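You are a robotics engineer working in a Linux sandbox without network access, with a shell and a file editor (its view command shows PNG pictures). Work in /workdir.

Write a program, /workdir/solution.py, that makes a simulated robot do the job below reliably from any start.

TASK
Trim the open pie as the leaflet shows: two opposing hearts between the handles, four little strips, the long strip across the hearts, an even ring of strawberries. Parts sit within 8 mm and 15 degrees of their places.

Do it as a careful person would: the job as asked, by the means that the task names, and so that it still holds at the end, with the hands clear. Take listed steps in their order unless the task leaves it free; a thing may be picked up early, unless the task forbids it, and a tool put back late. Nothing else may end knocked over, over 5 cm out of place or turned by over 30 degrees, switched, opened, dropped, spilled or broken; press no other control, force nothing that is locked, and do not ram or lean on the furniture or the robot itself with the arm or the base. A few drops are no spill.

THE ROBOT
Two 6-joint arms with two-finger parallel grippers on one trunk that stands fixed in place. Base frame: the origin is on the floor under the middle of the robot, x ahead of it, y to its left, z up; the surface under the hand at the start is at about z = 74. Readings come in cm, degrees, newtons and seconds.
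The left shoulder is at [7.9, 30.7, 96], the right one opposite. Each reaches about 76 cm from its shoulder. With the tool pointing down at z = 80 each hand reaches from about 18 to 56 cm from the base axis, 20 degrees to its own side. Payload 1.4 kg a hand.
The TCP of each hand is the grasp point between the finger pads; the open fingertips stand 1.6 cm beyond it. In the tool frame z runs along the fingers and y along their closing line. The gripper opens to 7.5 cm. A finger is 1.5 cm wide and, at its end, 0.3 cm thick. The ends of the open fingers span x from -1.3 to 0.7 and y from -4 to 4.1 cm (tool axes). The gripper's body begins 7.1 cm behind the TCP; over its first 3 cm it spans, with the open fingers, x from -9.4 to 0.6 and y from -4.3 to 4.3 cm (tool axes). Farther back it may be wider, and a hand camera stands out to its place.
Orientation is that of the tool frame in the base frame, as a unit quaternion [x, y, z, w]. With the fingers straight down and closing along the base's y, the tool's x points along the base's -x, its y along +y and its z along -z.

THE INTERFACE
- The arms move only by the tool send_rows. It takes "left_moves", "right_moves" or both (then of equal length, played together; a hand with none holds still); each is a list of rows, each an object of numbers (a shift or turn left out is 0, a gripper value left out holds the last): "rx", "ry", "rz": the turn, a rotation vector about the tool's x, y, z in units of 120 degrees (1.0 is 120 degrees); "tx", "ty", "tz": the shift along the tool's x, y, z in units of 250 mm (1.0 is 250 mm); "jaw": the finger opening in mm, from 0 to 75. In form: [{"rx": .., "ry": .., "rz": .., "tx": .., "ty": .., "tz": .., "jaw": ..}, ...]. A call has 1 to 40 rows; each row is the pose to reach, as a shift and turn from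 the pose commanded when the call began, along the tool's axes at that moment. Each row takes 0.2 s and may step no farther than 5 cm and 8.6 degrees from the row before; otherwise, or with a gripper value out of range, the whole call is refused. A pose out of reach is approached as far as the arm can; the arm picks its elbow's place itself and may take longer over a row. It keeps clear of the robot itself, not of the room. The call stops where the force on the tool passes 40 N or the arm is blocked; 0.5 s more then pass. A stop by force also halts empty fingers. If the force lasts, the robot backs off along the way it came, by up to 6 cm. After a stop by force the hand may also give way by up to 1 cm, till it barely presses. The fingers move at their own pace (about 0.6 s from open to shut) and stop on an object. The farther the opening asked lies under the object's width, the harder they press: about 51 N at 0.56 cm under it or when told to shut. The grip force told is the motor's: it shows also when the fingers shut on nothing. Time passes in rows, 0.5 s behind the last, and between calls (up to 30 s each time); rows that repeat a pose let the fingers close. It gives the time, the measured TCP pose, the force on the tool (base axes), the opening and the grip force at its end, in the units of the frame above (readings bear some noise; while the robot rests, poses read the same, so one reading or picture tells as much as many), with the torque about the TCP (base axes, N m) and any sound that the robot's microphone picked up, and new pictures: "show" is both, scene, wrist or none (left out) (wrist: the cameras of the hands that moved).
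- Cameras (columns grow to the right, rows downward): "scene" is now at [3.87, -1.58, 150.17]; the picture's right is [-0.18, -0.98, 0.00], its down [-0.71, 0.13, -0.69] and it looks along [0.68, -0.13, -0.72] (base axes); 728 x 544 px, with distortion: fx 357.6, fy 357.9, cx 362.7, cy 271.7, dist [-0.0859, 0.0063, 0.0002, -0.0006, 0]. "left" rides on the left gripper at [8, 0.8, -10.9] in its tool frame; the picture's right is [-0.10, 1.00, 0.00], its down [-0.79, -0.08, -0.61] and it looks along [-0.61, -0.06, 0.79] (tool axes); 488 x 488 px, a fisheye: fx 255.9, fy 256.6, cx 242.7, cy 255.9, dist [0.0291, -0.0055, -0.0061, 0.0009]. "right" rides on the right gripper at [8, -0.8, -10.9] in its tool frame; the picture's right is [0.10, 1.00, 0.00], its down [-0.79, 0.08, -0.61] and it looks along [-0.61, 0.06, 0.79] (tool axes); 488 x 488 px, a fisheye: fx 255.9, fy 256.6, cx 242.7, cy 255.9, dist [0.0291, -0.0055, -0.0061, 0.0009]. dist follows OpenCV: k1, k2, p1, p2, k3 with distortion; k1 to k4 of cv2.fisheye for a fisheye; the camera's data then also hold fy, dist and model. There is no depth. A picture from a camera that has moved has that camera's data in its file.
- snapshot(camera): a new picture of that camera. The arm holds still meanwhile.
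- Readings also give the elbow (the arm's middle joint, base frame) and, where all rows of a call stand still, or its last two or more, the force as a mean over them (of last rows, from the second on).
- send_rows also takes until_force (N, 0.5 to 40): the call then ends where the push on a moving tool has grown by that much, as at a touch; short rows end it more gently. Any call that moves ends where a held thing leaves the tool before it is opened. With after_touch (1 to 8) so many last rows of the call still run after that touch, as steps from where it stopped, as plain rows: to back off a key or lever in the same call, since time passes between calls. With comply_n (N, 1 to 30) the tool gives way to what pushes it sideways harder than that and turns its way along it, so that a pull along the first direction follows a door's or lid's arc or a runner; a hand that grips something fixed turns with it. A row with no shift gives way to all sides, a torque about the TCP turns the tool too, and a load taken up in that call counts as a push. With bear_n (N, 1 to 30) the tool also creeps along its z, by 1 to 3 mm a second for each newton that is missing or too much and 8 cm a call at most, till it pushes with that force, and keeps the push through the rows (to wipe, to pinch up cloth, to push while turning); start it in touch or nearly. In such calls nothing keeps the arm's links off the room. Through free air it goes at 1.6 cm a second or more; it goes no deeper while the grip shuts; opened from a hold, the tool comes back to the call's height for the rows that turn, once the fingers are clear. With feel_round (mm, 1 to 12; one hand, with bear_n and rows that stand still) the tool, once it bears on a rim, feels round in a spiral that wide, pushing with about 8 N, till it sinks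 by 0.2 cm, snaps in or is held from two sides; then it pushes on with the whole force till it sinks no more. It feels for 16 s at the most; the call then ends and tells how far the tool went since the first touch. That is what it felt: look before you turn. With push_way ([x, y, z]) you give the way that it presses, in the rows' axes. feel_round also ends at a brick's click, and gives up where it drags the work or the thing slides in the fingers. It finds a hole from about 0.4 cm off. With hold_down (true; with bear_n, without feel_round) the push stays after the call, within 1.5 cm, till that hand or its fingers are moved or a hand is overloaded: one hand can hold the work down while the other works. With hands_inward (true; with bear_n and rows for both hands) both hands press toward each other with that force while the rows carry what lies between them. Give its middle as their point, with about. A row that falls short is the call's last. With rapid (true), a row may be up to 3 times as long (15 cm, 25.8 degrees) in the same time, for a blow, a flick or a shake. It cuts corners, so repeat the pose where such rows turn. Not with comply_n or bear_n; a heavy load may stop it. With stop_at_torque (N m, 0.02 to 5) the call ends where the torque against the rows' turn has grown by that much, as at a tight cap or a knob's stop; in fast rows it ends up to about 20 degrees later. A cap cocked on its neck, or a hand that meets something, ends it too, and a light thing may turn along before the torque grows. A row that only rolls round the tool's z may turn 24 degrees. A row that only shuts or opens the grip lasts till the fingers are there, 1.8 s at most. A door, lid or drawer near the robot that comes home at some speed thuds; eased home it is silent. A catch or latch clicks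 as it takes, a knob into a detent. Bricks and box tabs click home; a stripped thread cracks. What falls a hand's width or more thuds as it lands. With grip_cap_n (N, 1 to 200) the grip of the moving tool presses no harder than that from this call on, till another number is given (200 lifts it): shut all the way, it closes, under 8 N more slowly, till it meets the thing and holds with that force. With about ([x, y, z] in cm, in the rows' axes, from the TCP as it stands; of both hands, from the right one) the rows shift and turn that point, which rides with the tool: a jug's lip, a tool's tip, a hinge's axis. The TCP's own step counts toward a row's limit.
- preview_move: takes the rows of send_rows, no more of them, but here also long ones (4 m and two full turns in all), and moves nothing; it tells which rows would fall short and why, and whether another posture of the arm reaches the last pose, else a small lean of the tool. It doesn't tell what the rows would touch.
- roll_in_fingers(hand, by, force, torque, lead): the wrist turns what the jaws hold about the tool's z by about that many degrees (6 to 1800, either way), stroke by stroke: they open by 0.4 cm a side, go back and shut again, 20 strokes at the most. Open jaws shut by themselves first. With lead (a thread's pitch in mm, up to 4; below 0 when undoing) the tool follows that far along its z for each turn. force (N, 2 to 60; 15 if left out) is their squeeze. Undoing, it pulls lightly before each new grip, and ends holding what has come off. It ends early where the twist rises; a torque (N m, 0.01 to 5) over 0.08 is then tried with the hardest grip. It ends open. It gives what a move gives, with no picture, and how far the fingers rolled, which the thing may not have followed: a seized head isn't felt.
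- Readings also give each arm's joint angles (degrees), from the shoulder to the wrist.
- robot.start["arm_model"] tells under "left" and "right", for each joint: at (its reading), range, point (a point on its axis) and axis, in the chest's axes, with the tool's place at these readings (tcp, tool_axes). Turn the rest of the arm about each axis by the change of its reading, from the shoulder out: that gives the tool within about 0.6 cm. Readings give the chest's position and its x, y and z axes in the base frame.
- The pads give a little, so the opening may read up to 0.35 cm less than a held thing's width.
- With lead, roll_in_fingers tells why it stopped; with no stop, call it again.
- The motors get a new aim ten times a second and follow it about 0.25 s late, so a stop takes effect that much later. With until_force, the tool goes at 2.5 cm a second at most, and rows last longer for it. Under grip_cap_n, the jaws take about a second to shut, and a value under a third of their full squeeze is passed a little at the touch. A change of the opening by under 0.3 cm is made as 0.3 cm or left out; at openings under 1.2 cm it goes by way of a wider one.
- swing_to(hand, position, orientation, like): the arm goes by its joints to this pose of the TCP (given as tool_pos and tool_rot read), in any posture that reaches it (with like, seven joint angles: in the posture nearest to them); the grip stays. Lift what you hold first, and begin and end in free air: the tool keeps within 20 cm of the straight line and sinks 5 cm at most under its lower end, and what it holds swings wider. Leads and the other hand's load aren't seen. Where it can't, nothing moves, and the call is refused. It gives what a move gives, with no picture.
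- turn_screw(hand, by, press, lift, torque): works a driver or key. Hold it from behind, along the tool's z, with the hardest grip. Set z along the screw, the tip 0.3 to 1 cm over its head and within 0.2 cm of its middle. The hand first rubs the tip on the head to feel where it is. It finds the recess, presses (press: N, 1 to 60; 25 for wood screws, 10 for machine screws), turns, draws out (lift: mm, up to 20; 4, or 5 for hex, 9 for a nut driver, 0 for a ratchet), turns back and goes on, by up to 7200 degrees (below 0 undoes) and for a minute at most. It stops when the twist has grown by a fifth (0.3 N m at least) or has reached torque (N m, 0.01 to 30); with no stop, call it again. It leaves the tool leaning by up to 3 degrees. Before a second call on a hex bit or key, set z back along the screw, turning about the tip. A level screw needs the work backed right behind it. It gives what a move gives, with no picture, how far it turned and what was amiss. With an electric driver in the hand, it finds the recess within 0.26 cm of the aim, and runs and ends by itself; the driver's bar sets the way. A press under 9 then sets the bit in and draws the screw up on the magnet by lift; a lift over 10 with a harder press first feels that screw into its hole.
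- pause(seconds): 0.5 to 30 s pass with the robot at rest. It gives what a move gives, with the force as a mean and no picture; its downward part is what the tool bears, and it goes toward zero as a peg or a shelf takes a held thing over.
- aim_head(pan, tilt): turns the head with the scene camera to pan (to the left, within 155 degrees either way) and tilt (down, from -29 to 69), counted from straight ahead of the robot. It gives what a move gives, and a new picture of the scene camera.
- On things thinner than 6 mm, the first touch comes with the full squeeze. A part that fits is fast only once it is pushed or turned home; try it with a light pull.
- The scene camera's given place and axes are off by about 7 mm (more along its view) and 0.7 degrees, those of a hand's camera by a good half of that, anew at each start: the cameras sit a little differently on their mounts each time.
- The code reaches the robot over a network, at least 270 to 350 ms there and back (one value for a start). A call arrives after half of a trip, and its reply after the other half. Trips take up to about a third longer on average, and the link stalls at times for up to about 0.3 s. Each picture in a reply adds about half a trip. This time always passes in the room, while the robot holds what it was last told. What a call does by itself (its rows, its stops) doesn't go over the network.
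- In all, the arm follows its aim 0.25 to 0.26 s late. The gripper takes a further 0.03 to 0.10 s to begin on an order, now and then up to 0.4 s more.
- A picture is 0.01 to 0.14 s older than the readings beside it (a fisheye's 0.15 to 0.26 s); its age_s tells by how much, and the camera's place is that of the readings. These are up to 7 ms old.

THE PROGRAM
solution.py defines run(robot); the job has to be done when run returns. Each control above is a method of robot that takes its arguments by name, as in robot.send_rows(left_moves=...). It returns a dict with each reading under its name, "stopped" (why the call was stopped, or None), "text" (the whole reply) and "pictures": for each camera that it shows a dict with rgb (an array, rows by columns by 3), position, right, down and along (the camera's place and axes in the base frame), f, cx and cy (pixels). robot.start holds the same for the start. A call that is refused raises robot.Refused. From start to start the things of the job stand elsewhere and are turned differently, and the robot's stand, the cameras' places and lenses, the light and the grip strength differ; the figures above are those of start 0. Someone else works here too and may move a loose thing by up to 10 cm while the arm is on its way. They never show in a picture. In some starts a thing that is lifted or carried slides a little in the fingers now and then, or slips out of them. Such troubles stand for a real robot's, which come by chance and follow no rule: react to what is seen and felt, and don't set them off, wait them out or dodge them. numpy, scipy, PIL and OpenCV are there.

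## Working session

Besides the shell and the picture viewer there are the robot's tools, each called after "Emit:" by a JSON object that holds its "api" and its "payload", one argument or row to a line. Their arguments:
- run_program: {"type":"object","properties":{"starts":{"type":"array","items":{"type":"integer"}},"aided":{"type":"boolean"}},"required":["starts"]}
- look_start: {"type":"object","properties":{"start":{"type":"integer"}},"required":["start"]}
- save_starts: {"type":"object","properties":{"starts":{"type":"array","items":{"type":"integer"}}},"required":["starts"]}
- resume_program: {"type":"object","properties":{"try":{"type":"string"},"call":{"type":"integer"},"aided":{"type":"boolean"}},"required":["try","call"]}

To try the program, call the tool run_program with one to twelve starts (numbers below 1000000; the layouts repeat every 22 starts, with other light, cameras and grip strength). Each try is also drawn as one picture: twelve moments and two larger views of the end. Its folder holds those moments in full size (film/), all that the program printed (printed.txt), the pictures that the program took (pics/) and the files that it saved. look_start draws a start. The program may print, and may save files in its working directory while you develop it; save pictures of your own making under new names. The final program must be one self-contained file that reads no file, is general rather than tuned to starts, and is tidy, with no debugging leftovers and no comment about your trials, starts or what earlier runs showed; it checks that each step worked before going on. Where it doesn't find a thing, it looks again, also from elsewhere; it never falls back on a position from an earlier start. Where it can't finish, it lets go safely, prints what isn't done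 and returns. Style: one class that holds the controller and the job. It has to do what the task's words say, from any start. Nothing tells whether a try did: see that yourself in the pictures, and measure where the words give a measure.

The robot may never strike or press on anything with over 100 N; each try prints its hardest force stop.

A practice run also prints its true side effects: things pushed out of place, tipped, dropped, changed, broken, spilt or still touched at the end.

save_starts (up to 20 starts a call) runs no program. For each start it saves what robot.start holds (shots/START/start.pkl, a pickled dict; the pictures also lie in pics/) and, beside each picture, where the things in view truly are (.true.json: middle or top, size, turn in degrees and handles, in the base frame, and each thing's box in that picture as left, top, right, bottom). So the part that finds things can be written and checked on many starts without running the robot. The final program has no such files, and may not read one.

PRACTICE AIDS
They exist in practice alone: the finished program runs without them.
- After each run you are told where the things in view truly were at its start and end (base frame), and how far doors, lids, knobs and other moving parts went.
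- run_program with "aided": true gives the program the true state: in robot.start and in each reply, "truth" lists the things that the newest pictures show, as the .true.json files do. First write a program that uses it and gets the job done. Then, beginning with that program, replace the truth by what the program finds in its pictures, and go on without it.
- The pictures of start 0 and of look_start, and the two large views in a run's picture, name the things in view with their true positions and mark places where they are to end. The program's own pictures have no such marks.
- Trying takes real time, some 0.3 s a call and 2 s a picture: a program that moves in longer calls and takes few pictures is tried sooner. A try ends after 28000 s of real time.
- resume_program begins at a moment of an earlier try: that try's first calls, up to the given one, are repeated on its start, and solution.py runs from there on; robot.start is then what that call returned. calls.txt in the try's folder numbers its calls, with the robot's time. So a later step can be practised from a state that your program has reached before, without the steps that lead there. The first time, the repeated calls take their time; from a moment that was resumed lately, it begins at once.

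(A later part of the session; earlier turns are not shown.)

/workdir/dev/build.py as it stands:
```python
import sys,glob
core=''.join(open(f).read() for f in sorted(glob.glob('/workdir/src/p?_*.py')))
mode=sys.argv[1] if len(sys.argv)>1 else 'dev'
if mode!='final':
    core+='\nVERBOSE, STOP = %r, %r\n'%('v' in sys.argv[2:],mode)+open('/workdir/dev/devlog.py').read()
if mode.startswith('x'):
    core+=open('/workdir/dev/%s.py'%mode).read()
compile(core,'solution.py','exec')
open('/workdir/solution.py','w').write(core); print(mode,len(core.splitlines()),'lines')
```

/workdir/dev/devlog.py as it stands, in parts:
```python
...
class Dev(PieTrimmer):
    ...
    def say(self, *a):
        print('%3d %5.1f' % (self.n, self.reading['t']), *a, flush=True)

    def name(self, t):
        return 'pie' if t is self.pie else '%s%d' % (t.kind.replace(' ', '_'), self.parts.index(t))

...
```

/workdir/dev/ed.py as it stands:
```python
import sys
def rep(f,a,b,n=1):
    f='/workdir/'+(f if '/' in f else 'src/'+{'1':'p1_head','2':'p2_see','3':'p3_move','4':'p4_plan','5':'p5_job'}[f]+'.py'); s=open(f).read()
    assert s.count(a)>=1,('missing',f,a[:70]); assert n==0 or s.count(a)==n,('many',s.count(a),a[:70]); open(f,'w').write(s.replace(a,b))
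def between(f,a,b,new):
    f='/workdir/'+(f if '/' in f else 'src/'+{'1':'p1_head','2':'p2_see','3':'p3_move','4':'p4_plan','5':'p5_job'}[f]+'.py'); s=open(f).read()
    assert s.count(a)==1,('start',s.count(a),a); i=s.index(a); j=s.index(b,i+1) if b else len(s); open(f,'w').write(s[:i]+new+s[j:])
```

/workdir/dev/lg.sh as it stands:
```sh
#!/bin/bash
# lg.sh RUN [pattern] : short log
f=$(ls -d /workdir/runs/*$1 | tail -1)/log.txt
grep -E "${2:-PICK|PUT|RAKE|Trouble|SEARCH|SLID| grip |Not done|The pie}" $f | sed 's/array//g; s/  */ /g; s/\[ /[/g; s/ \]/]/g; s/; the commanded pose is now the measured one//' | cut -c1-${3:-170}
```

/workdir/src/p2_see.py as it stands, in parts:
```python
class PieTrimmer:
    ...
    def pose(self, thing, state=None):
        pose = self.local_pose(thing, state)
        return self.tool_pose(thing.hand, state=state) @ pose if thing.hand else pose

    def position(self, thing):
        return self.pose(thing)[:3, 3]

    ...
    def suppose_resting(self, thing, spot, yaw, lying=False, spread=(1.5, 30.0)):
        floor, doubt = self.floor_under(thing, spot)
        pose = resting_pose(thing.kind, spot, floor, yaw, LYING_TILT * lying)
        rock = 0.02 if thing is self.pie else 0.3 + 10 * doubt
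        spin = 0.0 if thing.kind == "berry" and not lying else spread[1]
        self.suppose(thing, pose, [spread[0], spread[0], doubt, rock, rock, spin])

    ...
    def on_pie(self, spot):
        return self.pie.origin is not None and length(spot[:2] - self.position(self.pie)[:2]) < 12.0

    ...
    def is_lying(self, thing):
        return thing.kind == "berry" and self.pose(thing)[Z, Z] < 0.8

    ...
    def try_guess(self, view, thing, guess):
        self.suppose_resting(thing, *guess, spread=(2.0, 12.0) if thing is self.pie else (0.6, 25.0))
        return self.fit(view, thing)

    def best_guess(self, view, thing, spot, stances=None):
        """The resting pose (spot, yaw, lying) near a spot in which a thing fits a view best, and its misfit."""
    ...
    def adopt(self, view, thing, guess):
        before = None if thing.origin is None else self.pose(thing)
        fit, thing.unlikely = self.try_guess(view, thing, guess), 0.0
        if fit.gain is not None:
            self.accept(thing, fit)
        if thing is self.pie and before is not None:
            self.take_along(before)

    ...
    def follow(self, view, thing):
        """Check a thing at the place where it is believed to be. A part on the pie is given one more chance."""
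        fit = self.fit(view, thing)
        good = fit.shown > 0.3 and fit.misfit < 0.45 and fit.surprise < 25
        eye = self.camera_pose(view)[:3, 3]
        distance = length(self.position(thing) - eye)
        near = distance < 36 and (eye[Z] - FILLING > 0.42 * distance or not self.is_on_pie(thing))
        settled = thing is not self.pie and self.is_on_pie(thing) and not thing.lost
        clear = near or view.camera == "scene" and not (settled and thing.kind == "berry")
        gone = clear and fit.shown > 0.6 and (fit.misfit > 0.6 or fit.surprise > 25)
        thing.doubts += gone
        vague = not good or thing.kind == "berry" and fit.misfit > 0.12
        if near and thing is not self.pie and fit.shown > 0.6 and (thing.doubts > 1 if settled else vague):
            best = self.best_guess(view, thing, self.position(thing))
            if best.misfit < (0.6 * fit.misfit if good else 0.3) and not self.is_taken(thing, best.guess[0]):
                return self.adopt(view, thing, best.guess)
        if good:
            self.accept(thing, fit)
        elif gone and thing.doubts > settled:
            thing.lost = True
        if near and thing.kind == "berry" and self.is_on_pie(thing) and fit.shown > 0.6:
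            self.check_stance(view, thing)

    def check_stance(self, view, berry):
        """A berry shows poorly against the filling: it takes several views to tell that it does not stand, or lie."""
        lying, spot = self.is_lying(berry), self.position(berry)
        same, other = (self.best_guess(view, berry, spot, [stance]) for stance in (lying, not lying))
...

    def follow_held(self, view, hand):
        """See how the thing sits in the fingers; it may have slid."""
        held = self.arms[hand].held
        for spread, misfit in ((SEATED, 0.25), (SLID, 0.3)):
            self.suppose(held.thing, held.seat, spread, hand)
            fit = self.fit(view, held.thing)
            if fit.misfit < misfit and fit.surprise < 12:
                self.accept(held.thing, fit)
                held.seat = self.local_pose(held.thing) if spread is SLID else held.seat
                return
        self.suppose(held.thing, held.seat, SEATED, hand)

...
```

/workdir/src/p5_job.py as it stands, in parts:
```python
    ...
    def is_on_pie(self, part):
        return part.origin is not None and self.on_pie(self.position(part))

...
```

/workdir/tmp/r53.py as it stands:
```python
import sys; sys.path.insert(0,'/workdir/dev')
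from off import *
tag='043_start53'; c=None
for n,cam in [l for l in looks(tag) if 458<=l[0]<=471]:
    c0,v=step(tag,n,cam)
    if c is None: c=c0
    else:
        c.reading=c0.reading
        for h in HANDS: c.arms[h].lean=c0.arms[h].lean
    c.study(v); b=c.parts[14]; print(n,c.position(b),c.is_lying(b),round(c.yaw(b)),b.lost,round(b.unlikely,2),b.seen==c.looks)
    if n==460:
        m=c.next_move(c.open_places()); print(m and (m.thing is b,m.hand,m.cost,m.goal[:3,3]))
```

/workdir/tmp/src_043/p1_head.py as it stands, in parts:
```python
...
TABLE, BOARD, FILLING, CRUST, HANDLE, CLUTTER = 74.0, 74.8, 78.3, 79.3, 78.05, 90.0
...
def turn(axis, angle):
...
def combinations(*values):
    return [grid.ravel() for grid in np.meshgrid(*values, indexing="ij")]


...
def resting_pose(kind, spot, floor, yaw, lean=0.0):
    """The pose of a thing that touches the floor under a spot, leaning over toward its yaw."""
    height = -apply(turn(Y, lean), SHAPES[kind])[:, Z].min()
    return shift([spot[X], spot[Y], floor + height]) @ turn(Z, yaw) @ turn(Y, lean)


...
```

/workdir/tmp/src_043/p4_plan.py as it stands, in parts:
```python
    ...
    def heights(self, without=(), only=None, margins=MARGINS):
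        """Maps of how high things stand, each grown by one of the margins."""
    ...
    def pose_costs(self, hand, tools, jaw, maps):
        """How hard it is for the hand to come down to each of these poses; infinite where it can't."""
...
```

```bash
cd /workdir; python - <<'E'
import sys; sys.path.insert(0,'/workdir/dev')
from ed import *
rep('2','''        fit, thing.unlikely = self.try_guess(view, thing, guess), 0.0
        if fit.gain is not None:
''','''        thing.unlikely *= before is not None and self.is_lying(thing) == guess[2]
        fit = self.try_guess(view, thing, guess)
        if fit.gain is not None:
''')
between('2','''        if near and thing.kind == "berry" and self.is_on_pie(thing) and fit.shown > 0.6:''','''    def follow_held''','''
    def other_stance(self, view, berry):
        """A berry shows poorly against the filling, so it takes several views to tell that it has fallen over,
        or that it stands after all. Once they do, this gives its pose."""
        lying, spot = self.is_lying(berry), self.position(berry)
        same, other = (self.best_guess(view, berry, spot, [stance]) for stance in (lying, not lying))
        berry.unlikely = max(berry.unlikely + np.log((same.misfit + 0.02) / (other.misfit + 0.02)) - 0.1, 0.0)
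        return other.guess if berry.unlikely > 2.0 and other.misfit < 0.35 else None

''')
rep('2','''        vague = not good or thing.kind == "berry" and fit.misfit > 0.12
''','''        if near and thing.kind == "berry" and self.is_on_pie(thing) and fit.shown > 0.6:
            guess = self.other_stance(view, thing)
            if guess:
                return self.adopt(view, thing, guess)
        vague = not good or thing.kind == "berry" and fit.misfit > 0.12
''')
E
python tmp/r53.py
cat > dev/xtopple.py <<'E'

_put = Dev.put


def topple_put(self, hand, goal):
    held = self.arms[hand].held
    t = held.thing
    count = sum(p.kind == 'berry' and p.place is not None for p in self.parts)
    self.toppled = getattr(self, 'toppled', [])
    if t.kind == 'berry' and self.on_pie(goal[:3, 3]) and count in (2, 5, 8, 9) and count not in self.toppled:
        self.toppled.append(count)
        rng = np.random.default_rng(self.n)
        yaw, spin = combinations(np.arange(0, 360, 30.), np.arange(0, 360, 15.))
        G = resting_pose('berry', goal[:2, 3], FILLING, yaw, 48.0) @ turn(Z, spin)
        costs = self.pose_costs(hand, G @ held.hold.tool, held.hold.jaw, self.heights()) + 4 * rng.random(len(G))
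        if np.isfinite(costs.min()):
            self.say('TOPPLE', self.name(t), yaw[np.argmin(costs)])
            let_go = self.let_go

            def fake(hand, **o):
                let_go(hand, **o)
                if not o:
                    self.suppose_resting(t, goal[:3, 3], 0.0, False, (0.3, 5.0))
            self.let_go = fake
            try:
                return _put(self, hand, G[np.argmin(costs)])
            finally:
                del self.let_go
    return _put(self, hand, goal)


Dev.put = topple_put
SEARCHES = 14
E
python dev/build.py xtopple; awk 'length>120' src/*.py | wc -l
```

```text
458 [ 34.89 -12.97  79.99] False -13 False 0.0 True
459 [ 34.89 -12.96  79.99] False -13 False 1.3 False
460 [ 36.12 -13.3   79.5 ] True -11 False 0.0 True
(True, 'right', np.float64(7.153145871460614), array([31.  , -2.  , 75.21]))
461 [ 36.16 -13.33  79.51] True -10 False 0.0 True
462 [ 36.18 -13.34  79.51] True -10 False 0.0 True
463 [ 36.2  -13.34  79.51] True -9 False 0.0 True
464 [ 36.2  -13.35  79.51] True -9 False 0.0 True
465 [ 36.2  -13.35  79.51] True -9 False 0.0 False
466 [ 36.22 -13.35  79.51] True -9 False 0.0 True
467 [ 36.22 -13.35  79.51] True -9 False 0.0 True
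468 [ 36.22 -13.35  79.51] True -9 False 0.0 False
469 [ 36.23 -13.35  79.51] True -9 False 0.0 True
470 [ 36.24 -13.35  79.5 ] True -8 False 0.0 True
471 [ 36.24 -13.35  79.5 ] True -8 False 0.0 True
xtopple 1911 lines
0
```

Emit:
{"api": "run_program", "payload": {
  "starts": [53,60,64,10,5,8,46,55,48,51],
  "aided": true
}}

```text
start 53: the program ran to its end; ended at 902 s after 324 calls; force stops 0; side effects: tart berry5 is still touched; picture: runs/044_start53/film.png
truly, at the start (base frame, cm): thick pastry heart middle [62.0, 24.7, 75.2], turned -44.0 degrees; thick pastry heart middle [60.8, 15.6, 75.2], turned -79.0 degrees; little pastry strip middle [51.5, 25.9, 75.2], turned -1.0 degrees; little pastry strip middle [51.8, 21.3, 75.2], turned 7.0 degrees; little pastry strip middle [52.1, 16.6, 75.2], turned -1.0 degrees; little pastry strip middle [52.4, 11.9, 75.2], turned 7.0 degrees; long pastry strip middle [56.3, 7.1, 75.2], turned 5.0 degrees; hulled strawberry middle [51.6, -46.4, 76.5], turned -52.0 degrees; hulled strawberry middle [40.9, -40.5, 75.7], turned -170.0 degrees; hulled strawberry middle [38.1, -20.7, 75.7], turned 27.0 degrees; hulled strawberry middle [71.2, -55.3, 75.7], turned 48.0 degrees; hulled strawberry middle [79.3, -40.0, 75.7], turned -17.0 degrees; hulled strawberry middle [40.9, -29.6, 75.7], turned -18.0 degrees; hulled strawberry middle [61.3, -56.4, 76.5], turned -58.0 degrees; hulled strawberry middle [37.6, -58.4, 75.7], turned -76.0 degrees; hulled strawberry middle [43.5, -51.6, 75.2], turned -84.0 degrees
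truly, at the end (base frame, cm): thick pastry heart middle [42.8, -18.4, 78.7], turned 94.0 degrees; thick pastry heart middle [42.5, -12.8, 78.7], turned -83.0 degrees; little pastry strip middle [37.8, -13.1, 78.7], turned 64.0 degrees; little pastry strip middle [37.9, -18.7, 78.7], turned -57.0 degrees; little pastry strip middle [47.4, -12.6, 78.7], turned -57.0 degrees; little pastry strip middle [47.7, -18.0, 78.7], turned 64.0 degrees; long pastry strip middle [42.6, -15.5, 79.5], turned -87.0 degrees; hulled strawberry middle [51.6, -46.4, 76.5], turned -52.0 degrees; hulled strawberry middle [51.5, -18.0, 80.0], turned -168.0 degrees; hulled strawberry middle [51.1, -12.3, 80.0], turned 77.0 degrees; hulled strawberry middle [71.2, -55.3, 75.7], turned 48.0 degrees; hulled strawberry middle [79.3, -40.0, 75.7], turned -17.0 degrees; hulled strawberry middle [17.4, -49.8, 98.8], turned -77.0 degrees; hulled strawberry middle [61.3, -56.4, 76.5], turned -58.0 degrees; hulled strawberry middle [37.6, -58.4, 75.7], turned -76.0 degrees; hulled strawberry middle [43.5, -51.6, 75.2], turned -84.0 degrees
  return _methods._mean(a, axis=axis, dtype=dtype,
  ret = ret.dtype.type(ret / rcount)
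Traceback (most recent call last):
Traceback (most recent call last):
TRUE? own max miss 40.43 pie [ 42.62 -15.52] 92.9 home [ 60.68 -14.92  74.  ]
real 698 s, cpu 31 s

start 60: the program ran to its end; ended at 860 s after 324 calls; force stops 0; side effects: tart berry6 is still touched; picture: runs/044_start60/film.png
truly, at the start (base frame, cm): thick pastry heart middle [50.8, 25.1, 75.2], turned -91.0 degrees; thick pastry heart middle [53.0, 14.7, 75.2], turned -17.0 degrees; little pastry strip middle [42.0, 26.5, 75.2], turned 3.0 degrees; little pastry strip middle [42.5, 21.8, 75.2], turned 11.0 degrees; little pastry strip middle [43.1, 17.1, 75.2], turned 3.0 degrees; little pastry strip middle [43.7, 12.5, 75.2], turned 11.0 degrees; long pastry strip middle [47.9, 8.0, 75.2], turned 9.0 degrees; hulled strawberry middle [74.7, -52.1, 75.2], turned 109.0 degrees; hulled strawberry middle [75.4, -44.2, 75.2], turned 135.0 degrees; hulled strawberry middle [35.3, -27.3, 75.7], turned 89.0 degrees; hulled strawberry middle [65.6, -49.9, 76.5], turned 128.0 degrees; hulled strawberry middle [51.0, -52.9, 75.9], turned -112.0 degrees; hulled strawberry middle [71.8, -33.0, 75.2], turned 169.0 degrees; hulled strawberry middle [35.7, -53.6, 75.7], turned -28.0 degrees; hulled strawberry middle [69.4, -57.3, 76.5], turned -18.0 degrees; hulled strawberry middle [62.5, -44.0, 76.5], turned -104.0 degrees
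truly, at the end (base frame, cm): thick pastry heart middle [44.2, -18.3, 78.7], turned 91.0 degrees; thick pastry heart middle [44.1, -12.5, 78.7], turned -88.0 degrees; little pastry strip middle [39.1, -12.6, 78.7], turned 62.0 degrees; little pastry strip middle [39.2, -18.0, 78.7], turned -60.0 degrees; little pastry strip middle [48.9, -12.5, 78.7], turned -61.0 degrees; little pastry strip middle [48.9, -18.0, 78.7], turned -117.0 degrees; long pastry strip middle [44.2, -15.1, 79.5], turned 91.0 degrees; hulled strawberry middle [74.7, -52.1, 75.2], turned 109.0 degrees; hulled strawberry middle [75.4, -44.2, 75.2], turned 135.0 degrees; hulled strawberry middle [52.6, -12.1, 80.0], turned 121.0 degrees; hulled strawberry middle [65.6, -49.9, 76.5], turned 128.0 degrees; hulled strawberry middle [51.0, -52.9, 75.9], turned -112.0 degrees; hulled strawberry middle [71.8, -33.0, 75.2], turned 169.0 degrees; hulled strawberry middle [17.2, -50.2, 99.1], turned -56.0 degrees; hulled strawberry middle [69.4, -57.3, 76.5], turned -18.0 degrees; hulled strawberry middle [62.5, -44.0, 76.5], turned -104.0 degrees
  return _methods._mean(a, axis=axis, dtype=dtype,
  ret = ret.dtype.type(ret / rcount)
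Traceback (most recent call last):
Traceback (most recent call last):
TRUE? own max miss 40.39 pie [ 44.77 -14.69] 90.8 home [ 61.62 -14.61  74.01]
real 685 s, cpu 28 s

start 64: the program ran to its end; ended at 773 s after 288 calls; force stops 0; side effects: tart berry0 is still touched; picture: runs/044_start64/film.png
truly, at the start (base frame, cm): thick pastry heart middle [51.3, 22.6, 75.2], turned -104.0 degrees; thick pastry heart middle [50.4, 14.3, 75.2], turned -88.0 degrees; little pastry strip middle [42.9, 26.0, 75.2], turned -10.0 degrees; little pastry strip middle [42.5, 21.3, 75.2], turned -2.0 degrees; little pastry strip middle [42.0, 16.6, 75.2], turned -10.0 degrees; little pastry strip middle [41.5, 12.0, 75.2], turned -2.0 degrees; long pastry strip middle [44.6, 6.6, 75.2], turned -4.0 degrees; hulled strawberry middle [33.5, -41.7, 75.7], turned 134.0 degrees; hulled strawberry middle [35.0, -21.2, 75.7], turned -32.0 degrees; hulled strawberry middle [56.2, -50.8, 76.5], turned -22.0 degrees; hulled strawberry middle [52.2, -62.7, 75.7], turned 69.0 degrees; hulled strawberry middle [44.5, -30.9, 75.7], turned 107.0 degrees; hulled strawberry middle [71.3, -36.0, 75.7], turned 88.0 degrees; hulled strawberry middle [42.6, -47.3, 75.7], turned 138.0 degrees; hulled strawberry middle [60.2, -61.8, 75.2], turned -170.0 degrees; hulled strawberry middle [43.8, -54.7, 75.2], turned 99.0 degrees
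truly, at the end (base frame, cm): thick pastry heart middle [43.9, -12.2, 78.7], turned -89.0 degrees; thick pastry heart middle [44.0, -18.0, 78.7], turned 91.0 degrees; little pastry strip middle [39.0, -12.5, 78.7], turned -118.0 degrees; little pastry strip middle [39.0, -17.9, 78.7], turned -60.0 degrees; little pastry strip middle [48.7, -12.2, 78.7], turned -60.0 degrees; little pastry strip middle [48.7, -17.6, 78.7], turned -118.0 degrees; long pastry strip middle [43.8, -15.1, 79.5], turned 91.0 degrees; hulled strawberry middle [17.6, -51.2, 98.8], turned 71.0 degrees; hulled strawberry middle [52.6, -17.7, 80.0], turned -60.0 degrees; hulled strawberry middle [56.2, -50.8, 76.5], turned -22.0 degrees; hulled strawberry middle [52.2, -62.7, 75.7], turned 69.0 degrees; hulled strawberry middle [34.3, -47.9, 75.7], turned 77.0 degrees; hulled strawberry middle [71.3, -36.0, 75.7], turned 88.0 degrees; hulled strawberry middle [52.4, -12.1, 80.0], turned -147.0 degrees; hulled strawberry middle [60.2, -61.8, 75.2], turned -170.0 degrees; hulled strawberry middle [43.8, -54.7, 75.2], turned 99.0 degrees
Traceback (most recent call last):
TRUE count 10
TRUE fit [ 44.84 -20.47] 109.6
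TRUE max 17.00 cm 161 deg tilt 0  pie [ 44.23 -14.51] home [ 61.3  -14.57  74.  ]
TRUE? own max miss 43.71 pie [ 44.23 -14.51] 90.9 home [ 61.3  -14.57  74.  ]
real 618 s, cpu 27 s

start 10: the program ran to its end; ended at 1024 s after 385 calls; force stops 0; side effects: tart berry6 is still touched; picture: runs/044_start10/film.png
truly, at the start (base frame, cm): thick pastry heart middle [55.4, 30.2, 75.2], turned -78.0 degrees; thick pastry heart middle [58.4, 22.4, 75.2], turned -62.0 degrees; little pastry strip middle [44.6, 30.6, 75.2], turned -54.0 degrees; little pastry strip middle [46.2, 25.2, 75.2], turned -75.0 degrees; little pastry strip middle [49.7, 20.8, 75.2], turned 16.0 degrees; little pastry strip middle [51.4, 16.3, 75.2], turned 24.0 degrees; long pastry strip middle [56.5, 12.9, 75.2], turned 22.0 degrees; hulled strawberry middle [75.5, -51.5, 75.7], turned 89.0 degrees; hulled strawberry middle [59.7, -60.2, 75.7], turned -48.0 degrees; hulled strawberry middle [78.3, -35.3, 75.7], turned 171.0 degrees; hulled strawberry middle [44.2, -39.7, 75.7], turned 23.0 degrees; hulled strawberry middle [43.9, -47.0, 75.7], turned 147.0 degrees; hulled strawberry middle [49.8, -6.4, 75.7], turned 87.0 degrees; hulled strawberry middle [65.5, -32.2, 76.5], turned 72.0 degrees; hulled strawberry middle [39.3, -21.3, 75.7], turned 168.0 degrees; hulled strawberry middle [46.7, -14.3, 75.7], turned 18.0 degrees
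truly, at the end (base frame, cm): thick pastry heart middle [42.4, -12.9, 78.7], turned 89.0 degrees; thick pastry heart middle [42.4, -7.0, 78.7], turned -90.0 degrees; little pastry strip middle [37.3, -12.4, 78.7], turned -62.0 degrees; little pastry strip middle [37.6, -7.2, 78.7], turned -119.0 degrees; little pastry strip middle [47.0, -12.7, 78.7], turned 60.0 degrees; little pastry strip middle [47.1, -7.1, 78.7], turned -62.0 degrees; long pastry strip middle [42.3, -9.7, 79.5], turned -91.0 degrees; hulled strawberry middle [75.5, -51.5, 75.7], turned 89.0 degrees; hulled strawberry middle [59.7, -60.2, 75.7], turned -48.0 degrees; hulled strawberry middle [78.3, -35.3, 75.7], turned 171.0 degrees; hulled strawberry middle [51.0, -7.2, 80.0], turned 40.0 degrees; hulled strawberry middle [42.3, -0.6, 80.0], turned -65.0 degrees; hulled strawberry middle [47.6, -17.2, 80.0], turned -123.0 degrees; hulled strawberry middle [17.6, -50.8, 98.9], turned 13.0 degrees; hulled strawberry middle [50.8, -12.8, 80.0], turned 106.0 degrees; hulled strawberry middle [47.7, -2.5, 80.0], turned 75.0 degrees
  return _methods._mean(a, axis=axis, dtype=dtype,
  ret = ret.dtype.type(ret / rcount)
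Trouble: stopped in row 8 (left hand): the arm was blocked (hand on something outside); the commanded pose is 
Traceback (most recent call last):
Traceback (most recent call last):
TRUE? own max miss 45.10 pie [ 42.55 -10.4 ] 88.3 home [ 66.25 -10.97  74.02]
real 793 s, cpu 37 s

start 5: the program ran to its end; ended at 610 s after 223 calls; force stops 0; side effects: tart berry8 is still touched; picture: runs/044_start5/film.png
truly, at the start (base frame, cm): thick pastry heart middle [48.6, 7.5, 75.2], turned 11.0 degrees; thick pastry heart middle [44.6, -1.0, 75.2], turned 46.0 degrees; little pastry strip middle [39.4, 11.7, 75.2], turned -13.0 degrees; little pastry strip middle [38.7, 7.1, 75.2], turned -5.0 degrees; little pastry strip middle [37.9, 2.4, 75.2], turned -13.0 degrees; little pastry strip middle [37.1, -2.2, 75.2], turned -5.0 degrees; long pastry strip middle [38.7, -9.4, 75.2], turned -13.0 degrees; hulled strawberry middle [55.0, -69.5, 76.5], turned -40.0 degrees; hulled strawberry middle [64.1, -60.5, 75.7], turned 109.0 degrees; hulled strawberry middle [26.5, -46.2, 75.7], turned -25.0 degrees; hulled strawberry middle [44.4, -78.7, 75.7], turned 143.0 degrees; hulled strawberry middle [64.6, -77.1, 75.7], turned -73.0 degrees; hulled strawberry middle [73.1, -50.6, 75.7], turned -103.0 degrees; hulled strawberry middle [24.8, -59.4, 75.7], turned 127.0 degrees; hulled strawberry middle [56.2, -60.9, 76.5], turned -114.0 degrees; hulled strawberry middle [37.7, -39.3, 75.7], turned 112.0 degrees
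truly, at the end (base frame, cm): thick pastry heart middle [55.9, -33.0, 78.7], turned 90.0 degrees; thick pastry heart middle [55.9, -27.2, 78.7], turned -90.0 degrees; little pastry strip middle [50.9, -27.3, 78.7], turned -119.0 degrees; little pastry strip middle [51.1, -32.9, 78.7], turned -61.0 degrees; little pastry strip middle [60.8, -32.6, 78.7], turned -119.0 degrees; little pastry strip middle [60.8, -27.4, 78.7], turned -61.0 degrees; long pastry strip middle [56.1, -29.9, 79.5], turned -90.0 degrees; hulled strawberry middle [55.0, -69.6, 76.5], turned -40.0 degrees; hulled strawberry middle [64.1, -60.5, 75.7], turned 109.0 degrees; hulled strawberry middle [26.5, -46.2, 75.7], turned -25.0 degrees; hulled strawberry middle [44.4, -78.7, 75.7], turned 143.0 degrees; hulled strawberry middle [64.6, -77.1, 75.7], turned -73.0 degrees; hulled strawberry middle [73.1, -50.6, 75.7], turned -103.0 degrees; hulled strawberry middle [24.8, -59.4, 75.7], turned 127.0 degrees; hulled strawberry middle [64.2, -32.6, 80.0], turned -98.0 degrees; hulled strawberry middle [17.2, -52.3, 99.1], turned 7.0 degrees
  return _methods._mean(a, axis=axis, dtype=dtype,
  ret = ret.dtype.type(ret / rcount)
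Traceback (most recent call last):
Traceback (most recent call last):
TRUE? own max miss 41.78 pie [ 55.93 -28.96] 90.2 home None
real 529 s, cpu 25 s

start 8: the program ran to its end; ended at 585 s after 218 calls; force stops 5, the hardest at 40 N; side effects: tart berry3 is still touched; picture: runs/044_start8/film.png
truly, at the start (base frame, cm): thick pastry heart middle [43.6, 2.8, 75.2], turned -124.0 degrees; thick pastry heart middle [39.9, -4.7, 75.2], turned -108.0 degrees; little pastry strip middle [37.6, 9.9, 75.2], turned -103.0 degrees; little pastry strip middle [34.8, 4.6, 75.2], turned -22.0 degrees; little pastry strip middle [32.8, 0.4, 75.2], turned -30.0 degrees; little pastry strip middle [30.7, -3.8, 75.2], turned -22.0 degrees; long pastry strip middle [31.8, -9.9, 75.2], turned -24.0 degrees; hulled strawberry middle [34.7, -44.8, 75.7], turned 77.0 degrees; hulled strawberry middle [33.6, -80.8, 75.7], turned 85.0 degrees; hulled strawberry middle [55.4, -54.4, 76.5], turned -61.0 degrees; hulled strawberry middle [26.7, -59.6, 75.7], turned -106.0 degrees; hulled strawberry middle [28.2, -34.6, 75.7], turned 51.0 degrees; hulled strawberry middle [61.2, -58.8, 75.7], turned 133.0 degrees; hulled strawberry middle [53.6, -74.5, 76.5], turned -28.0 degrees; hulled strawberry middle [28.8, -66.3, 75.7], turned 119.0 degrees; hulled strawberry middle [39.2, -57.8, 76.5], turned -96.0 degrees
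truly, at the end (base frame, cm): thick pastry heart middle [50.8, -37.9, 78.7], turned 89.0 degrees; thick pastry heart middle [51.0, -32.2, 78.7], turned -90.0 degrees; little pastry strip middle [46.2, -37.7, 78.7], turned -59.0 degrees; little pastry strip middle [46.2, -32.3, 78.7], turned -119.0 degrees; little pastry strip middle [55.5, -37.7, 78.7], turned -116.0 degrees; little pastry strip middle [55.8, -32.4, 78.7], turned -60.0 degrees; long pastry strip middle [51.0, -35.1, 79.5], turned -91.0 degrees; hulled strawberry middle [35.6, -36.1, 75.7], turned 70.0 degrees; hulled strawberry middle [33.6, -80.8, 75.7], turned 85.0 degrees; hulled strawberry middle [59.6, -32.2, 80.0], turned -17.0 degrees; hulled strawberry middle [17.9, -49.5, 99.2], turned -107.0 degrees; hulled strawberry middle [57.5, -39.9, 79.5], turned -54.0 degrees; hulled strawberry middle [61.2, -58.8, 75.7], turned 133.0 degrees; hulled strawberry middle [53.6, -74.5, 76.5], turned -28.0 degrees; hulled strawberry middle [28.8, -66.3, 75.7], turned 119.0 degrees; hulled strawberry middle [60.1, -35.4, 79.5], turned -98.0 degrees
Trouble: a berry is not where it was
Trouble: stopped in row 2 (right hand): the force on the tool passed its limit at 40 N (the readings are from 
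Trouble: stopped in row 5 (right hand): the force on the tool passed its limit at 40 N (the readings are from 
Trouble: stopped in row 6 (right hand): the force on the tool passed its limit at 40 N (the readings are from 
Trouble: stopped in row 3 (right hand): the force on the tool passed its limit at 40 N (the readings are from 
Trouble: stopped in row 10 (right hand): the force on the tool passed its limit at 40 N (the readings are from
Trouble: a berry is not where it was
Traceback (most recent call last):
TRUE count 11
TRUE fit [ 50.76 -35.25] 108.2
TRUE max 16.29 cm 19 deg tilt 106  pie [ 51.02 -34.95] home None
TRUE? own max miss 46.65 pie [ 51.02 -34.95] 89.3 home None
real 507 s, cpu 32 s

start 46: the program ran to its end; ended at 713 s after 261 calls; force stops 0; side effects: tart berry2 is still touched; picture: runs/044_start46/film.png
truly, at the start (base frame, cm): thick pastry heart middle [54.9, 43.0, 75.2], turned -112.0 degrees; thick pastry heart middle [51.2, 35.6, 75.2], turned -98.0 degrees; little pastry strip middle [46.0, 48.5, 75.2], turned -20.0 degrees; little pastry strip middle [44.7, 44.0, 75.2], turned -12.0 degrees; little pastry strip middle [43.4, 39.4, 75.2], turned -20.0 degrees; little pastry strip middle [42.0, 34.9, 75.2], turned -12.0 degrees; long pastry strip middle [44.1, 29.1, 75.2], turned -14.0 degrees; hulled strawberry middle [70.2, -23.6, 75.7], turned 51.0 degrees; hulled strawberry middle [58.3, -16.9, 76.5], turned -105.0 degrees; hulled strawberry middle [44.3, -8.1, 75.7], turned 87.0 degrees; hulled strawberry middle [39.7, -28.5, 75.7], turned 177.0 degrees; hulled strawberry middle [72.0, -18.4, 75.7], turned -178.0 degrees; hulled strawberry middle [57.5, -47.7, 75.7], turned 7.0 degrees; hulled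 strawberry middle [43.3, -38.9, 75.7], turned -131.0 degrees; hulled strawberry middle [33.4, -22.1, 75.7], turned 68.0 degrees; hulled strawberry middle [50.3, -17.1, 76.5], turned 162.0 degrees
truly, at the end (base frame, cm): thick pastry heart middle [45.2, 8.2, 78.7], turned -90.0 degrees; thick pastry heart middle [45.3, 2.3, 78.7], turned 91.0 degrees; little pastry strip middle [40.4, 8.0, 78.7], turned -118.0 degrees; little pastry strip middle [40.4, 2.4, 78.7], turned -61.0 degrees; little pastry strip middle [50.1, 7.9, 78.7], turned -61.0 degrees; little pastry strip middle [50.0, 2.4, 78.7], turned -119.0 degrees; long pastry strip middle [45.1, 5.4, 79.5], turned -89.0 degrees; hulled strawberry middle [70.2, -23.6, 75.7], turned 51.0 degrees; hulled strawberry middle [53.8, 2.4, 80.0], turned -105.0 degrees; hulled strawberry middle [17.3, -50.2, 99.0], turned 56.0 degrees; hulled strawberry middle [39.7, -28.5, 75.7], turned 177.0 degrees; hulled strawberry middle [72.0, -18.4, 75.7], turned -178.0 degrees; hulled strawberry middle [57.5, -47.7, 75.7], turned 7.0 degrees; hulled strawberry middle [43.3, -38.9, 75.7], turned -131.0 degrees; hulled strawberry middle [53.8, 8.1, 80.0], turned 114.0 degrees; hulled strawberry middle [50.3, -17.1, 76.5], turned 162.0 degrees
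Trouble: a long strip slipped out of the fingers
Trouble: a long strip slipped out of the fingers
Traceback (most recent call last):
TRUE count 10
TRUE fit [46.16 -0.28] 109.3
TRUE max 16.89 cm 162 deg tilt 0  pie [45.12  5.31] home [60.91  5.07 74.01]
TRUE? own max miss 56.70 pie [45.12  5.31] 90.3 home [60.91  5.07 74.01]
real 559 s, cpu 28 s

start 55: the program ran to its end; ended at 830 s after 301 calls; force stops 0; side effects: tart berry9 is still touched; picture: runs/044_start55/film.png
truly, at the start (base frame, cm): thick pastry heart middle [54.9, 36.0, 75.2], turned -93.0 degrees; thick pastry heart middle [55.7, 27.7, 75.2], turned -77.0 degrees; little pastry strip middle [46.1, 37.7, 75.2], turned 1.0 degrees; little pastry strip middle [46.5, 33.1, 75.2], turned 9.0 degrees; little pastry strip middle [46.9, 28.4, 75.2], turned 1.0 degrees; little pastry strip middle [47.3, 23.7, 75.2], turned 9.0 degrees; long pastry strip middle [51.4, 19.0, 75.2], turned 7.0 degrees; hulled strawberry middle [39.1, -42.9, 75.7], turned -18.0 degrees; hulled strawberry middle [77.0, -25.7, 75.7], turned -34.0 degrees; hulled strawberry middle [54.9, -35.2, 76.5], turned 167.0 degrees; hulled strawberry middle [69.7, -52.0, 75.2], turned 163.0 degrees; hulled strawberry middle [66.8, -32.5, 76.5], turned 36.0 degrees; hulled strawberry middle [55.5, -25.5, 76.5], turned -131.0 degrees; hulled strawberry middle [47.0, -40.6, 75.7], turned 65.0 degrees; hulled strawberry middle [78.6, -32.0, 75.7], turned 24.0 degrees; hulled strawberry middle [59.1, -53.1, 75.7], turned 180.0 degrees
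truly, at the end (base frame, cm): thick pastry heart middle [43.7, -2.1, 78.7], turned -89.0 degrees; thick pastry heart middle [43.8, -7.9, 78.7], turned 91.0 degrees; little pastry strip middle [38.6, -2.4, 78.7], turned -118.0 degrees; little pastry strip middle [38.9, -7.8, 78.7], turned -60.0 degrees; little pastry strip middle [48.5, -2.2, 78.7], turned -60.0 degrees; little pastry strip middle [48.6, -7.7, 78.7], turned 62.0 degrees; long pastry strip middle [43.7, -4.9, 79.5], turned -89.0 degrees; hulled strawberry middle [39.1, -42.9, 75.7], turned -18.0 degrees; hulled strawberry middle [77.0, -25.7, 75.7], turned -34.0 degrees; hulled strawberry middle [52.2, -2.1, 80.0], turned -119.0 degrees; hulled strawberry middle [69.7, -52.0, 75.2], turned 163.0 degrees; hulled strawberry middle [66.8, -32.6, 76.5], turned 36.0 degrees; hulled strawberry middle [52.3, -7.5, 80.0], turned -145.0 degrees; hulled strawberry middle [47.0, -40.6, 75.7], turned 65.0 degrees; hulled strawberry middle [78.6, -32.0, 75.7], turned 24.0 degrees; hulled strawberry middle [59.1, -53.1, 75.7], turned 180.0 degrees
Traceback (most recent call last):
TRUE count 9
TRUE fit [43.69 -5.  ] 91.3
TRUE max 17.12 cm 0 deg tilt 0  pie [44.68 -5.07] home [67.12 -5.28 74.01]
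TRUE? own max miss 48.23 pie [44.68 -5.07] 90.6 home [67.12 -5.28 74.01]
real 653 s, cpu 28 s

start 48: the program ran to its end; ended at 810 s after 305 calls; force stops 0; side effects: tart berry3 is still touched; picture: runs/044_start48/film.png
truly, at the start (base frame, cm): thick pastry heart middle [63.2, 25.5, 75.2], turned -111.0 degrees; thick pastry heart middle [62.4, 15.6, 75.2], turned 71.0 degrees; little pastry strip middle [55.3, 29.9, 75.2], turned -17.0 degrees; little pastry strip middle [54.3, 25.3, 75.2], turned -9.0 degrees; little pastry strip middle [53.2, 20.7, 75.2], turned -17.0 degrees; little pastry strip middle [52.2, 16.1, 75.2], turned -9.0 degrees; long pastry strip middle [54.6, 10.5, 75.2], turned -11.0 degrees; hulled strawberry middle [51.2, -57.4, 76.5], turned 70.0 degrees; hulled strawberry middle [71.4, -38.2, 75.7], turned -154.0 degrees; hulled strawberry middle [43.8, -51.9, 75.2], turned -111.0 degrees; hulled strawberry middle [38.5, -65.3, 75.7], turned -141.0 degrees; hulled strawberry middle [58.8, -49.2, 76.5], turned -29.0 degrees; hulled strawberry middle [76.6, -40.5, 75.7], turned 167.0 degrees; hulled strawberry middle [43.9, -19.8, 75.7], turned 120.0 degrees; hulled strawberry middle [64.0, -64.2, 75.7], turned -142.0 degrees; hulled strawberry middle [36.9, -46.4, 75.7], turned 12.0 degrees
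truly, at the end (base frame, cm): thick pastry heart middle [41.2, -12.1, 78.7], turned -88.0 degrees; thick pastry heart middle [41.2, -17.7, 78.7], turned 90.0 degrees; little pastry strip middle [36.4, -12.1, 78.7], turned -120.0 degrees; little pastry strip middle [36.4, -17.6, 78.7], turned -61.0 degrees; little pastry strip middle [46.1, -17.7, 78.7], turned -119.0 degrees; little pastry strip middle [46.1, -12.2, 78.7], turned -62.0 degrees; long pastry strip middle [41.2, -14.9, 79.5], turned -90.0 degrees; hulled strawberry middle [51.2, -57.4, 76.5], turned 70.0 degrees; hulled strawberry middle [71.4, -38.2, 75.7], turned -154.0 degrees; hulled strawberry middle [43.8, -51.9, 75.2], turned -111.0 degrees; hulled strawberry middle [16.3, -51.6, 98.8], turned 112.0 degrees; hulled strawberry middle [58.8, -49.2, 76.5], turned -29.0 degrees; hulled strawberry middle [76.6, -40.5, 75.7], turned 167.0 degrees; hulled strawberry middle [49.9, -12.2, 80.0], turned 119.0 degrees; hulled strawberry middle [64.0, -64.2, 75.7], turned -142.0 degrees; hulled strawberry middle [49.8, -17.9, 80.0], turned -2.0 degrees
Trouble: a berry is not where it was
Traceback (most recent call last):
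TRUE count 10
TRUE fit [ 41.89 -20.1 ] 121.9
TRUE max 16.39 cm 148 deg tilt 0  pie [ 42.13 -14.11] home [ 61.89 -14.19  74.01]
TRUE? own max miss 45.80 pie [ 42.13 -14.11] 89.4 home [ 61.89 -14.19  74.01]
real 647 s, cpu 29 s

start 51: the program ran to its end; ended at 725 s after 267 calls; force stops 0; side effects: tart berry4 is still touched; picture: runs/044_start51/film.png
truly, at the start (base frame, cm): thick pastry heart middle [57.1, 29.7, 75.2], turned -47.0 degrees; thick pastry heart middle [54.3, 22.6, 75.2], turned -88.0 degrees; little pastry strip middle [46.9, 34.4, 75.2], turned -10.0 degrees; little pastry strip middle [46.4, 29.7, 75.2], turned -2.0 degrees; little pastry strip middle [44.6, 25.4, 75.2], turned 141.0 degrees; little pastry strip middle [45.3, 20.4, 75.2], turned -2.0 degrees; long pastry strip middle [48.4, 15.0, 75.2], turned -4.0 degrees; hulled strawberry middle [67.3, -51.7, 75.7], turned 14.0 degrees; hulled strawberry middle [77.7, -37.9, 75.7], turned -135.0 degrees; hulled strawberry middle [32.0, -52.6, 75.7], turned 6.0 degrees; hulled strawberry middle [74.4, -29.2, 75.7], turned 15.0 degrees; hulled strawberry middle [41.2, -51.6, 75.7], turned -8.0 degrees; hulled strawberry middle [57.6, -61.3, 75.7], turned -56.0 degrees; hulled strawberry middle [58.5, -30.0, 76.5], turned 92.0 degrees; hulled strawberry middle [49.4, -49.9, 76.5], turned 47.0 degrees; hulled strawberry middle [54.1, -35.7, 76.5], turned -156.0 degrees
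truly, at the end (base frame, cm): thick pastry heart middle [40.7, -7.8, 78.7], turned -89.0 degrees; thick pastry heart middle [40.8, -13.5, 78.7], turned 91.0 degrees; little pastry strip middle [35.9, -8.2, 78.7], turned -119.0 degrees; little pastry strip middle [36.0, -13.6, 78.7], turned -59.0 degrees; little pastry strip middle [45.6, -13.2, 78.7], turned 62.0 degrees; little pastry strip middle [45.6, -7.9, 78.7], turned -60.0 degrees; long pastry strip middle [40.8, -10.7, 79.5], turned -89.0 degrees; hulled strawberry middle [67.3, -51.7, 75.7], turned 14.0 degrees; hulled strawberry middle [77.7, -37.9, 75.7], turned -135.0 degrees; hulled strawberry middle [32.0, -52.6, 75.7], turned 6.0 degrees; hulled strawberry middle [74.4, -29.2, 75.7], turned 15.0 degrees; hulled strawberry middle [17.6, -50.6, 99.3], turned -44.0 degrees; hulled strawberry middle [57.6, -61.3, 75.7], turned -56.0 degrees; hulled strawberry middle [58.4, -30.0, 76.5], turned 92.0 degrees; hulled strawberry middle [54.7, -47.4, 76.5], turned 50.0 degrees; hulled strawberry middle [49.3, -7.7, 80.0], turned -50.0 degrees
  return _methods._mean(a, axis=axis, dtype=dtype,
  ret = ret.dtype.type(ret / rcount)
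Traceback (most recent call last):
Traceback (most recent call last):
TRUE? own max miss 45.24 pie [ 42.53 -10.2 ] 90.5 home [62.8  -9.78 74.02]
real 571 s, cpu 26 s
```

```bash
cd /workdir; grep -A40 -m1 Traceback runs/044_start55/log.txt | grep -B7 -m1 Error | cut -c1-160; dev/lg.sh 044_start8 "PICK berry|PUT berry|Trouble|SEARCH|STOPPED| grip |letgo|settled" 200 | tail -32
```

```text
147 405.0 grip True w2.79 303/0 274/6 (274/8)
150 414.3 STOPPED stopped in row 2 (right hand): the force on the tool passed its limit at 40 N (the readings are from after the stop)
Trouble: stopped in row 2 (right hand): the force on the tool passed its limit at 40 N (the readings are from after the stop)
151 416.3 STOPPED stopped in row 5 (right hand): the force on the tool passed its limit at 40 N (the readings are from after the stop)
Trouble: stopped in row 5 (right hand): the force on the tool passed its limit at 40 N (the readings are from after the stop)
152 418.3 STOPPED stopped in row 6 (right hand): the force on the tool passed its limit at 40 N (the readings are from after the stop)
Trouble: stopped in row 6 (right hand): the force on the tool passed its limit at 40 N (the readings are from after the stop)
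154 423.4 STOPPED stopped in row 3 (right hand): the force on the tool passed its limit at 40 N (the readings are from after the stop)
154 423.4 letgo 2.74 0.1
Trouble: stopped in row 3 (right hand): the force on the tool passed its limit at 40 N (the readings are from after the stop)
156 427.7 STOPPED stopped in row 10 (right hand): the force on the tool passed its limit at 40 N (the readings are from after the stop)
Trouble: stopped in row 10 (right hand): the force on the tool passed its limit at 40 N (the readings are from after the stop)
162 442.6 settled [-0.05 0.03 -0.02]
167 448.9 grip True w1.40 162/0 135/8 (135/1)
172 462.2 settled [0.02 0.06 -0.08]
172 462.2 letgo 1.35 0.9
174 466.7 PICK berry14 right cost 2.5 at [57.54 -35.25 79.97] to [38. -47.5 75.7] tilt 14/14 slant -0.00 w 2.79 jaw 3.5 q [-16. 62. 41. 74. -13. 90.]
Trouble: a berry is not where it was
177 478.9 SEARCH berry14
181 495.1 settled [-0.06 -0.07 -0.14]
184 499.1 grip True w1.40 165/1 136/8 (136/8)
190 513.1 settled [-0.03 0.02 -0.]
190 513.1 letgo 1.36 0.6
192 517.2 PICK berry9 right cost 2.8 at [28.13 -34.35 75.61] to [59.54 -37.83 80.] tilt 14/14 slant 0.01 w 2.79 jaw 3.5 q [-29. 26. 120. 39. -9. 44.]
196 529.5 settled [-0.1 0.02 -0.07]
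199 533.5 grip True w2.79 296/1 270/25 (270/24)
204 548.3 settled [-0.14 0.05 0.02]
204 548.3 letgo 2.7 1.8
206 552.4 PUT berry9 UNSEEN [59.4 -37.78 80.] yaw -120 off [-0.15 0.05 0.] miss 14 0.15 0 true [60.1, -35.4, 79.5] yaw -98.0 tilt 106
206 552.4 PICK berry12 right cost 1.6 at [26.34 -59.33 75.67] to [56.39 -27.73 80.] tilt 2/2 slant -0.00 w 2.79 jaw 3.5 q [-57. 40. 88. 46. 1. 2.]
209 563.4 settled [0.01 0.04 -0.07]
214 569.9 grip True w2.79 300/1 270/4 (270/4)
```

```bash
cd /workdir; grep -B12 -m1 "Error" runs/044_start55/log.txt | cut -c1-160; sed -n '/^13[0-9] /,/^177 /p' runs/044_start8/log.txt | sed 's/  */ /g' | cut -c1-190 | head -50; sed -n 147,157p runs/044_start8/calls.txt | cut -c1-220
```

```text
  File "solution.py", line 1793, in send
    super().send(paths, **o)
    ~~~~~~~~~~~~^^^^^^^^^^^^
  File "solution.py", line 954, in send
    self.study(self.make_view(hand, self.reading["pictures"][hand]))
    ~~~~~~~~~~^^^^^^^^^^^^^^^^^^^^^^^^^^^^^^^^^^^^^^^^^^^^^^^^^^^^^^
  File "solution.py", line 1713, in study
    self.dump('s%03d_%s.pkl' % (self.n, view.camera))
    ~~~~~~~~~^^^^^^^^^^^^^^^^^^^^^^^^^^^^^^^^^^^^^^^^
  File "solution.py", line 1710, in dump
    pickle.dump(plain(d), open(name, 'wb'))
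    ~~~~~~~~~~~^^^^^^^^^^^^^^^^^^^^^^^^^^^^
AttributeError: Can't get local object 'topple_put.<locals>.fake'
131 365.7 settled [-0.09 0.01 -0.02]
134 369.8 grip True w2.79 300/1 273/22 (273/17)
135 372.5 look right pick 0.1s cam [ 0.04 -0.13 0.05 0.16 0.05 -0.17] seen 3 pie held True [-0.06 0.06 -0.03 0.18 -0.43 -0.17]
136 376.4 look right put 0.1s cam [-0.06 0.06 -0.03 -0.15 0.07 -0.04] seen 4 pie held True [-0.04 0.04 0.02 0.06 -0.58 -0.08]
137 379.1 look right put 0.1s cam [-0.07 -0.02 -0.04 0.04 -0.04 0.02] seen 6 pie held True [-0. 0.03 0.02 0.07 -0.35 -0.07]
138 381.4 settled [-0. -0.03 0.12]
138 381.4 letgo 2.73 2.0
140 385.4 look right put 0.2s cam [ 0.05 -0.09 0.07 0.09 0.16 0.05] seen 4 pie
140 385.4 PUT berry11 seen [ 59.58 -32.32 80. ] yaw 15 off [-0.03 -0.05 0. ] miss 15 0.04 0 true [59.6, -32.2, 80.0] yaw -17.0 tilt 0
140 385.4 PICK berry8 right cost 2.7 at [ 34.52 -44.62 75.65] to [ 59.54 -37.85 80. ] tilt 14/14 slant 0.01 w 2.79 jaw 3.5 q [-29. 25. 114. 24. 4. 15.]
141 391.4 look right pick 0.2s cam [-0.03 0.21 0.09 -0.47 0.1 0.11] seen 13 
Trouble: a berry is not where it was
141 391.4 PICK berry14 right cost 2.7 at [ 38.85 -57.7 76.49] to [ 59.53 -37.85 80. ] tilt 14/14 slant -0.01 w 2.79 jaw 3.5 q [-41. 42. 82. 39. 2. 3.]
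142 396.0 look right pick 0.2s cam [ 0.02 -0.01 -0.04 0.17 -0.13 -0.09] seen 5 pie
143 398.6 look right pick 0.2s cam [ 0.01 0.02 -0. 0.01 0.11 0.18] seen 5 pie
144 400.9 settled [ 0.07 -0.04 0.11]
147 405.0 grip True w2.79 303/0 274/6 (274/8)
148 407.6 look right pick 0.2s cam [-0.02 -0.1 0.04 0.18 0.04 -0.08] seen 6 pie held True [ 0.11 0.02 0.04 0.08 -0.14 -0.06]
149 412.2 look right put 0.7s cam [ 0.06 -0. -0.03 0.01 0.09 0.11] seen 2 held True [ 0.11 0.02 0.04 0.09 -0.04 -0.06]
150 414.3 STOPPED stopped in row 2 (right hand): the force on the tool passed its limit at 40 N (the readings are from after the stop); the commanded pose is now the measured one
Trouble: stopped in row 2 (right hand): the force on the tool passed its limit at 40 N (the readings are from after the stop); the commanded pose is now the measured one
151 416.3 STOPPED stopped in row 5 (right hand): the force on the tool passed its limit at 40 N (the readings are from after the stop); the commanded pose is now the measured one
Trouble: stopped in row 5 (right hand): the force on the tool passed its limit at 40 N (the readings are from after the stop); the commanded pose is now the measured one
152 418.3 STOPPED stopped in row 6 (right hand): the force on the tool passed its limit at 40 N (the readings are from after the stop); the commanded pose is now the measured one
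Trouble: stopped in row 6 (right hand): the force on the tool passed its limit at 40 N (the readings are from after the stop); the commanded pose is now the measured one
153 421.3 look right put 0.5s cam [-0.18 -0.22 0.07 0.78 -0.58 -0.11] seen 8 held True [ 0.26 0.01 0.11 0.06 -0.08 -0.02]
154 423.4 STOPPED stopped in row 3 (right hand): the force on the tool passed its limit at 40 N (the readings are from after the stop); the commanded pose is now the measured one
154 423.4 letgo 2.74 0.1
Trouble: stopped in row 3 (right hand): the force on the tool passed its limit at 40 N (the readings are from after the stop); the commanded pose is now the measured one
156 427.7 STOPPED stopped in row 10 (right hand): the force on the tool passed its limit at 40 N (the readings are from after the stop); the commanded pose is now the measured one
Trouble: stopped in row 10 (right hand): the force on the tool passed its limit at 40 N (the readings are from after the stop); the commanded pose is now the measured one
156 427.7 PICK little_strip5 right cost 4.8 at [ 56.47 -32.37 78.71] to [ 45. -16. 74.4] tilt 38/38 slant -0.00 w 1.40 jaw 2.1 q [ 6. 46. 69. 44. 35. 63.]
158 432.3 look right pick 0.6s cam [ 0.19 0.24 -0.04 -0.5 0.38 0.44] seen 0 -heart1
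159 435.8 look right pick 0.2s cam [ 0.07 0.15 -0.06 -0.22 0.33 0.17] seen 7 pie +heart1
160 438.4 look right pick 0.2s cam [-0.04 -0.12 -0.01 0.13 -0. -0.16] seen 11 pie
162 442.6 settled [-0.05 0.03 -0.02]
167 448.9 grip True w1.40 162/0 135/8 (135/1)
168 451.6 look right pick 0.2s cam [ 0. -0.03 0.02 -0.01 -0.12 0.02] seen 11 pie held True [ 0.03 -0. 0.02 0.01 0.96 -0. ]
169 455.6 look right put 0.1s cam [ 0.02 0.09 0.02 -0.04 -0.05 0.12] seen 6 pie held True [ 0.01 0.03 0.02 -0.17 0.31 -0.08]
170 458.2 look right put 0.1s cam [ 0.03 0.01 0.02 -0.05 0.09 0.05] seen 2 held True [ 0.02 0.02 0.01 -0.05 -0.41 0.15]
172 462.2 settled [ 0.02 0.06 -0.08]
172 462.2 letgo 1.35 0.9
174 466.7 look right put 0.1s cam [-0.06 -0.05 -0.05 0.18 -0.09 -0.13] seen 6 
174 466.7 PUT little_strip5 seen [ 44.93 -15.97 74.39] yaw -15 off [-0.07 0.03 -0.01] true [44.7, -16.2, 74.4] yaw -14.0 tilt 0
174 466.7 PICK berry14 right cost 2.5 at [ 57.54 -35.25 79.97] to [ 38. -47.5 75.7] tilt 14/14 slant -0.00 w 2.79 jaw 3.5 q [-16. 62. 41. 74. -13. 90.]
175 473.2 look right pick 0.2s cam [ 0.04 0.03 0.1 -0.46 0.19 0.05] seen 9 pie
176 475.8 look right pick 0.3s cam [ 0.02 0.06 -0.01 -0.07 0.01 0.07] seen 8 pie -berry14
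Trouble: a berry is not where it was
177 478.9 look right pick 0.4s cam [-0.04 -0.12 0.16 0.02 -0.19 -0.21] seen 8 pie
147 405.0 s pause
148 407.6 s send_rows
149 412.2 s send_rows
150 414.3 s send_rows
151 416.3 s send_rows
152 418.3 s send_rows
153 421.3 s send_rows
154 423.4 s send_rows
155 424.8 s send_rows
156 427.7 s send_rows
157 429.0 s swing_to
```

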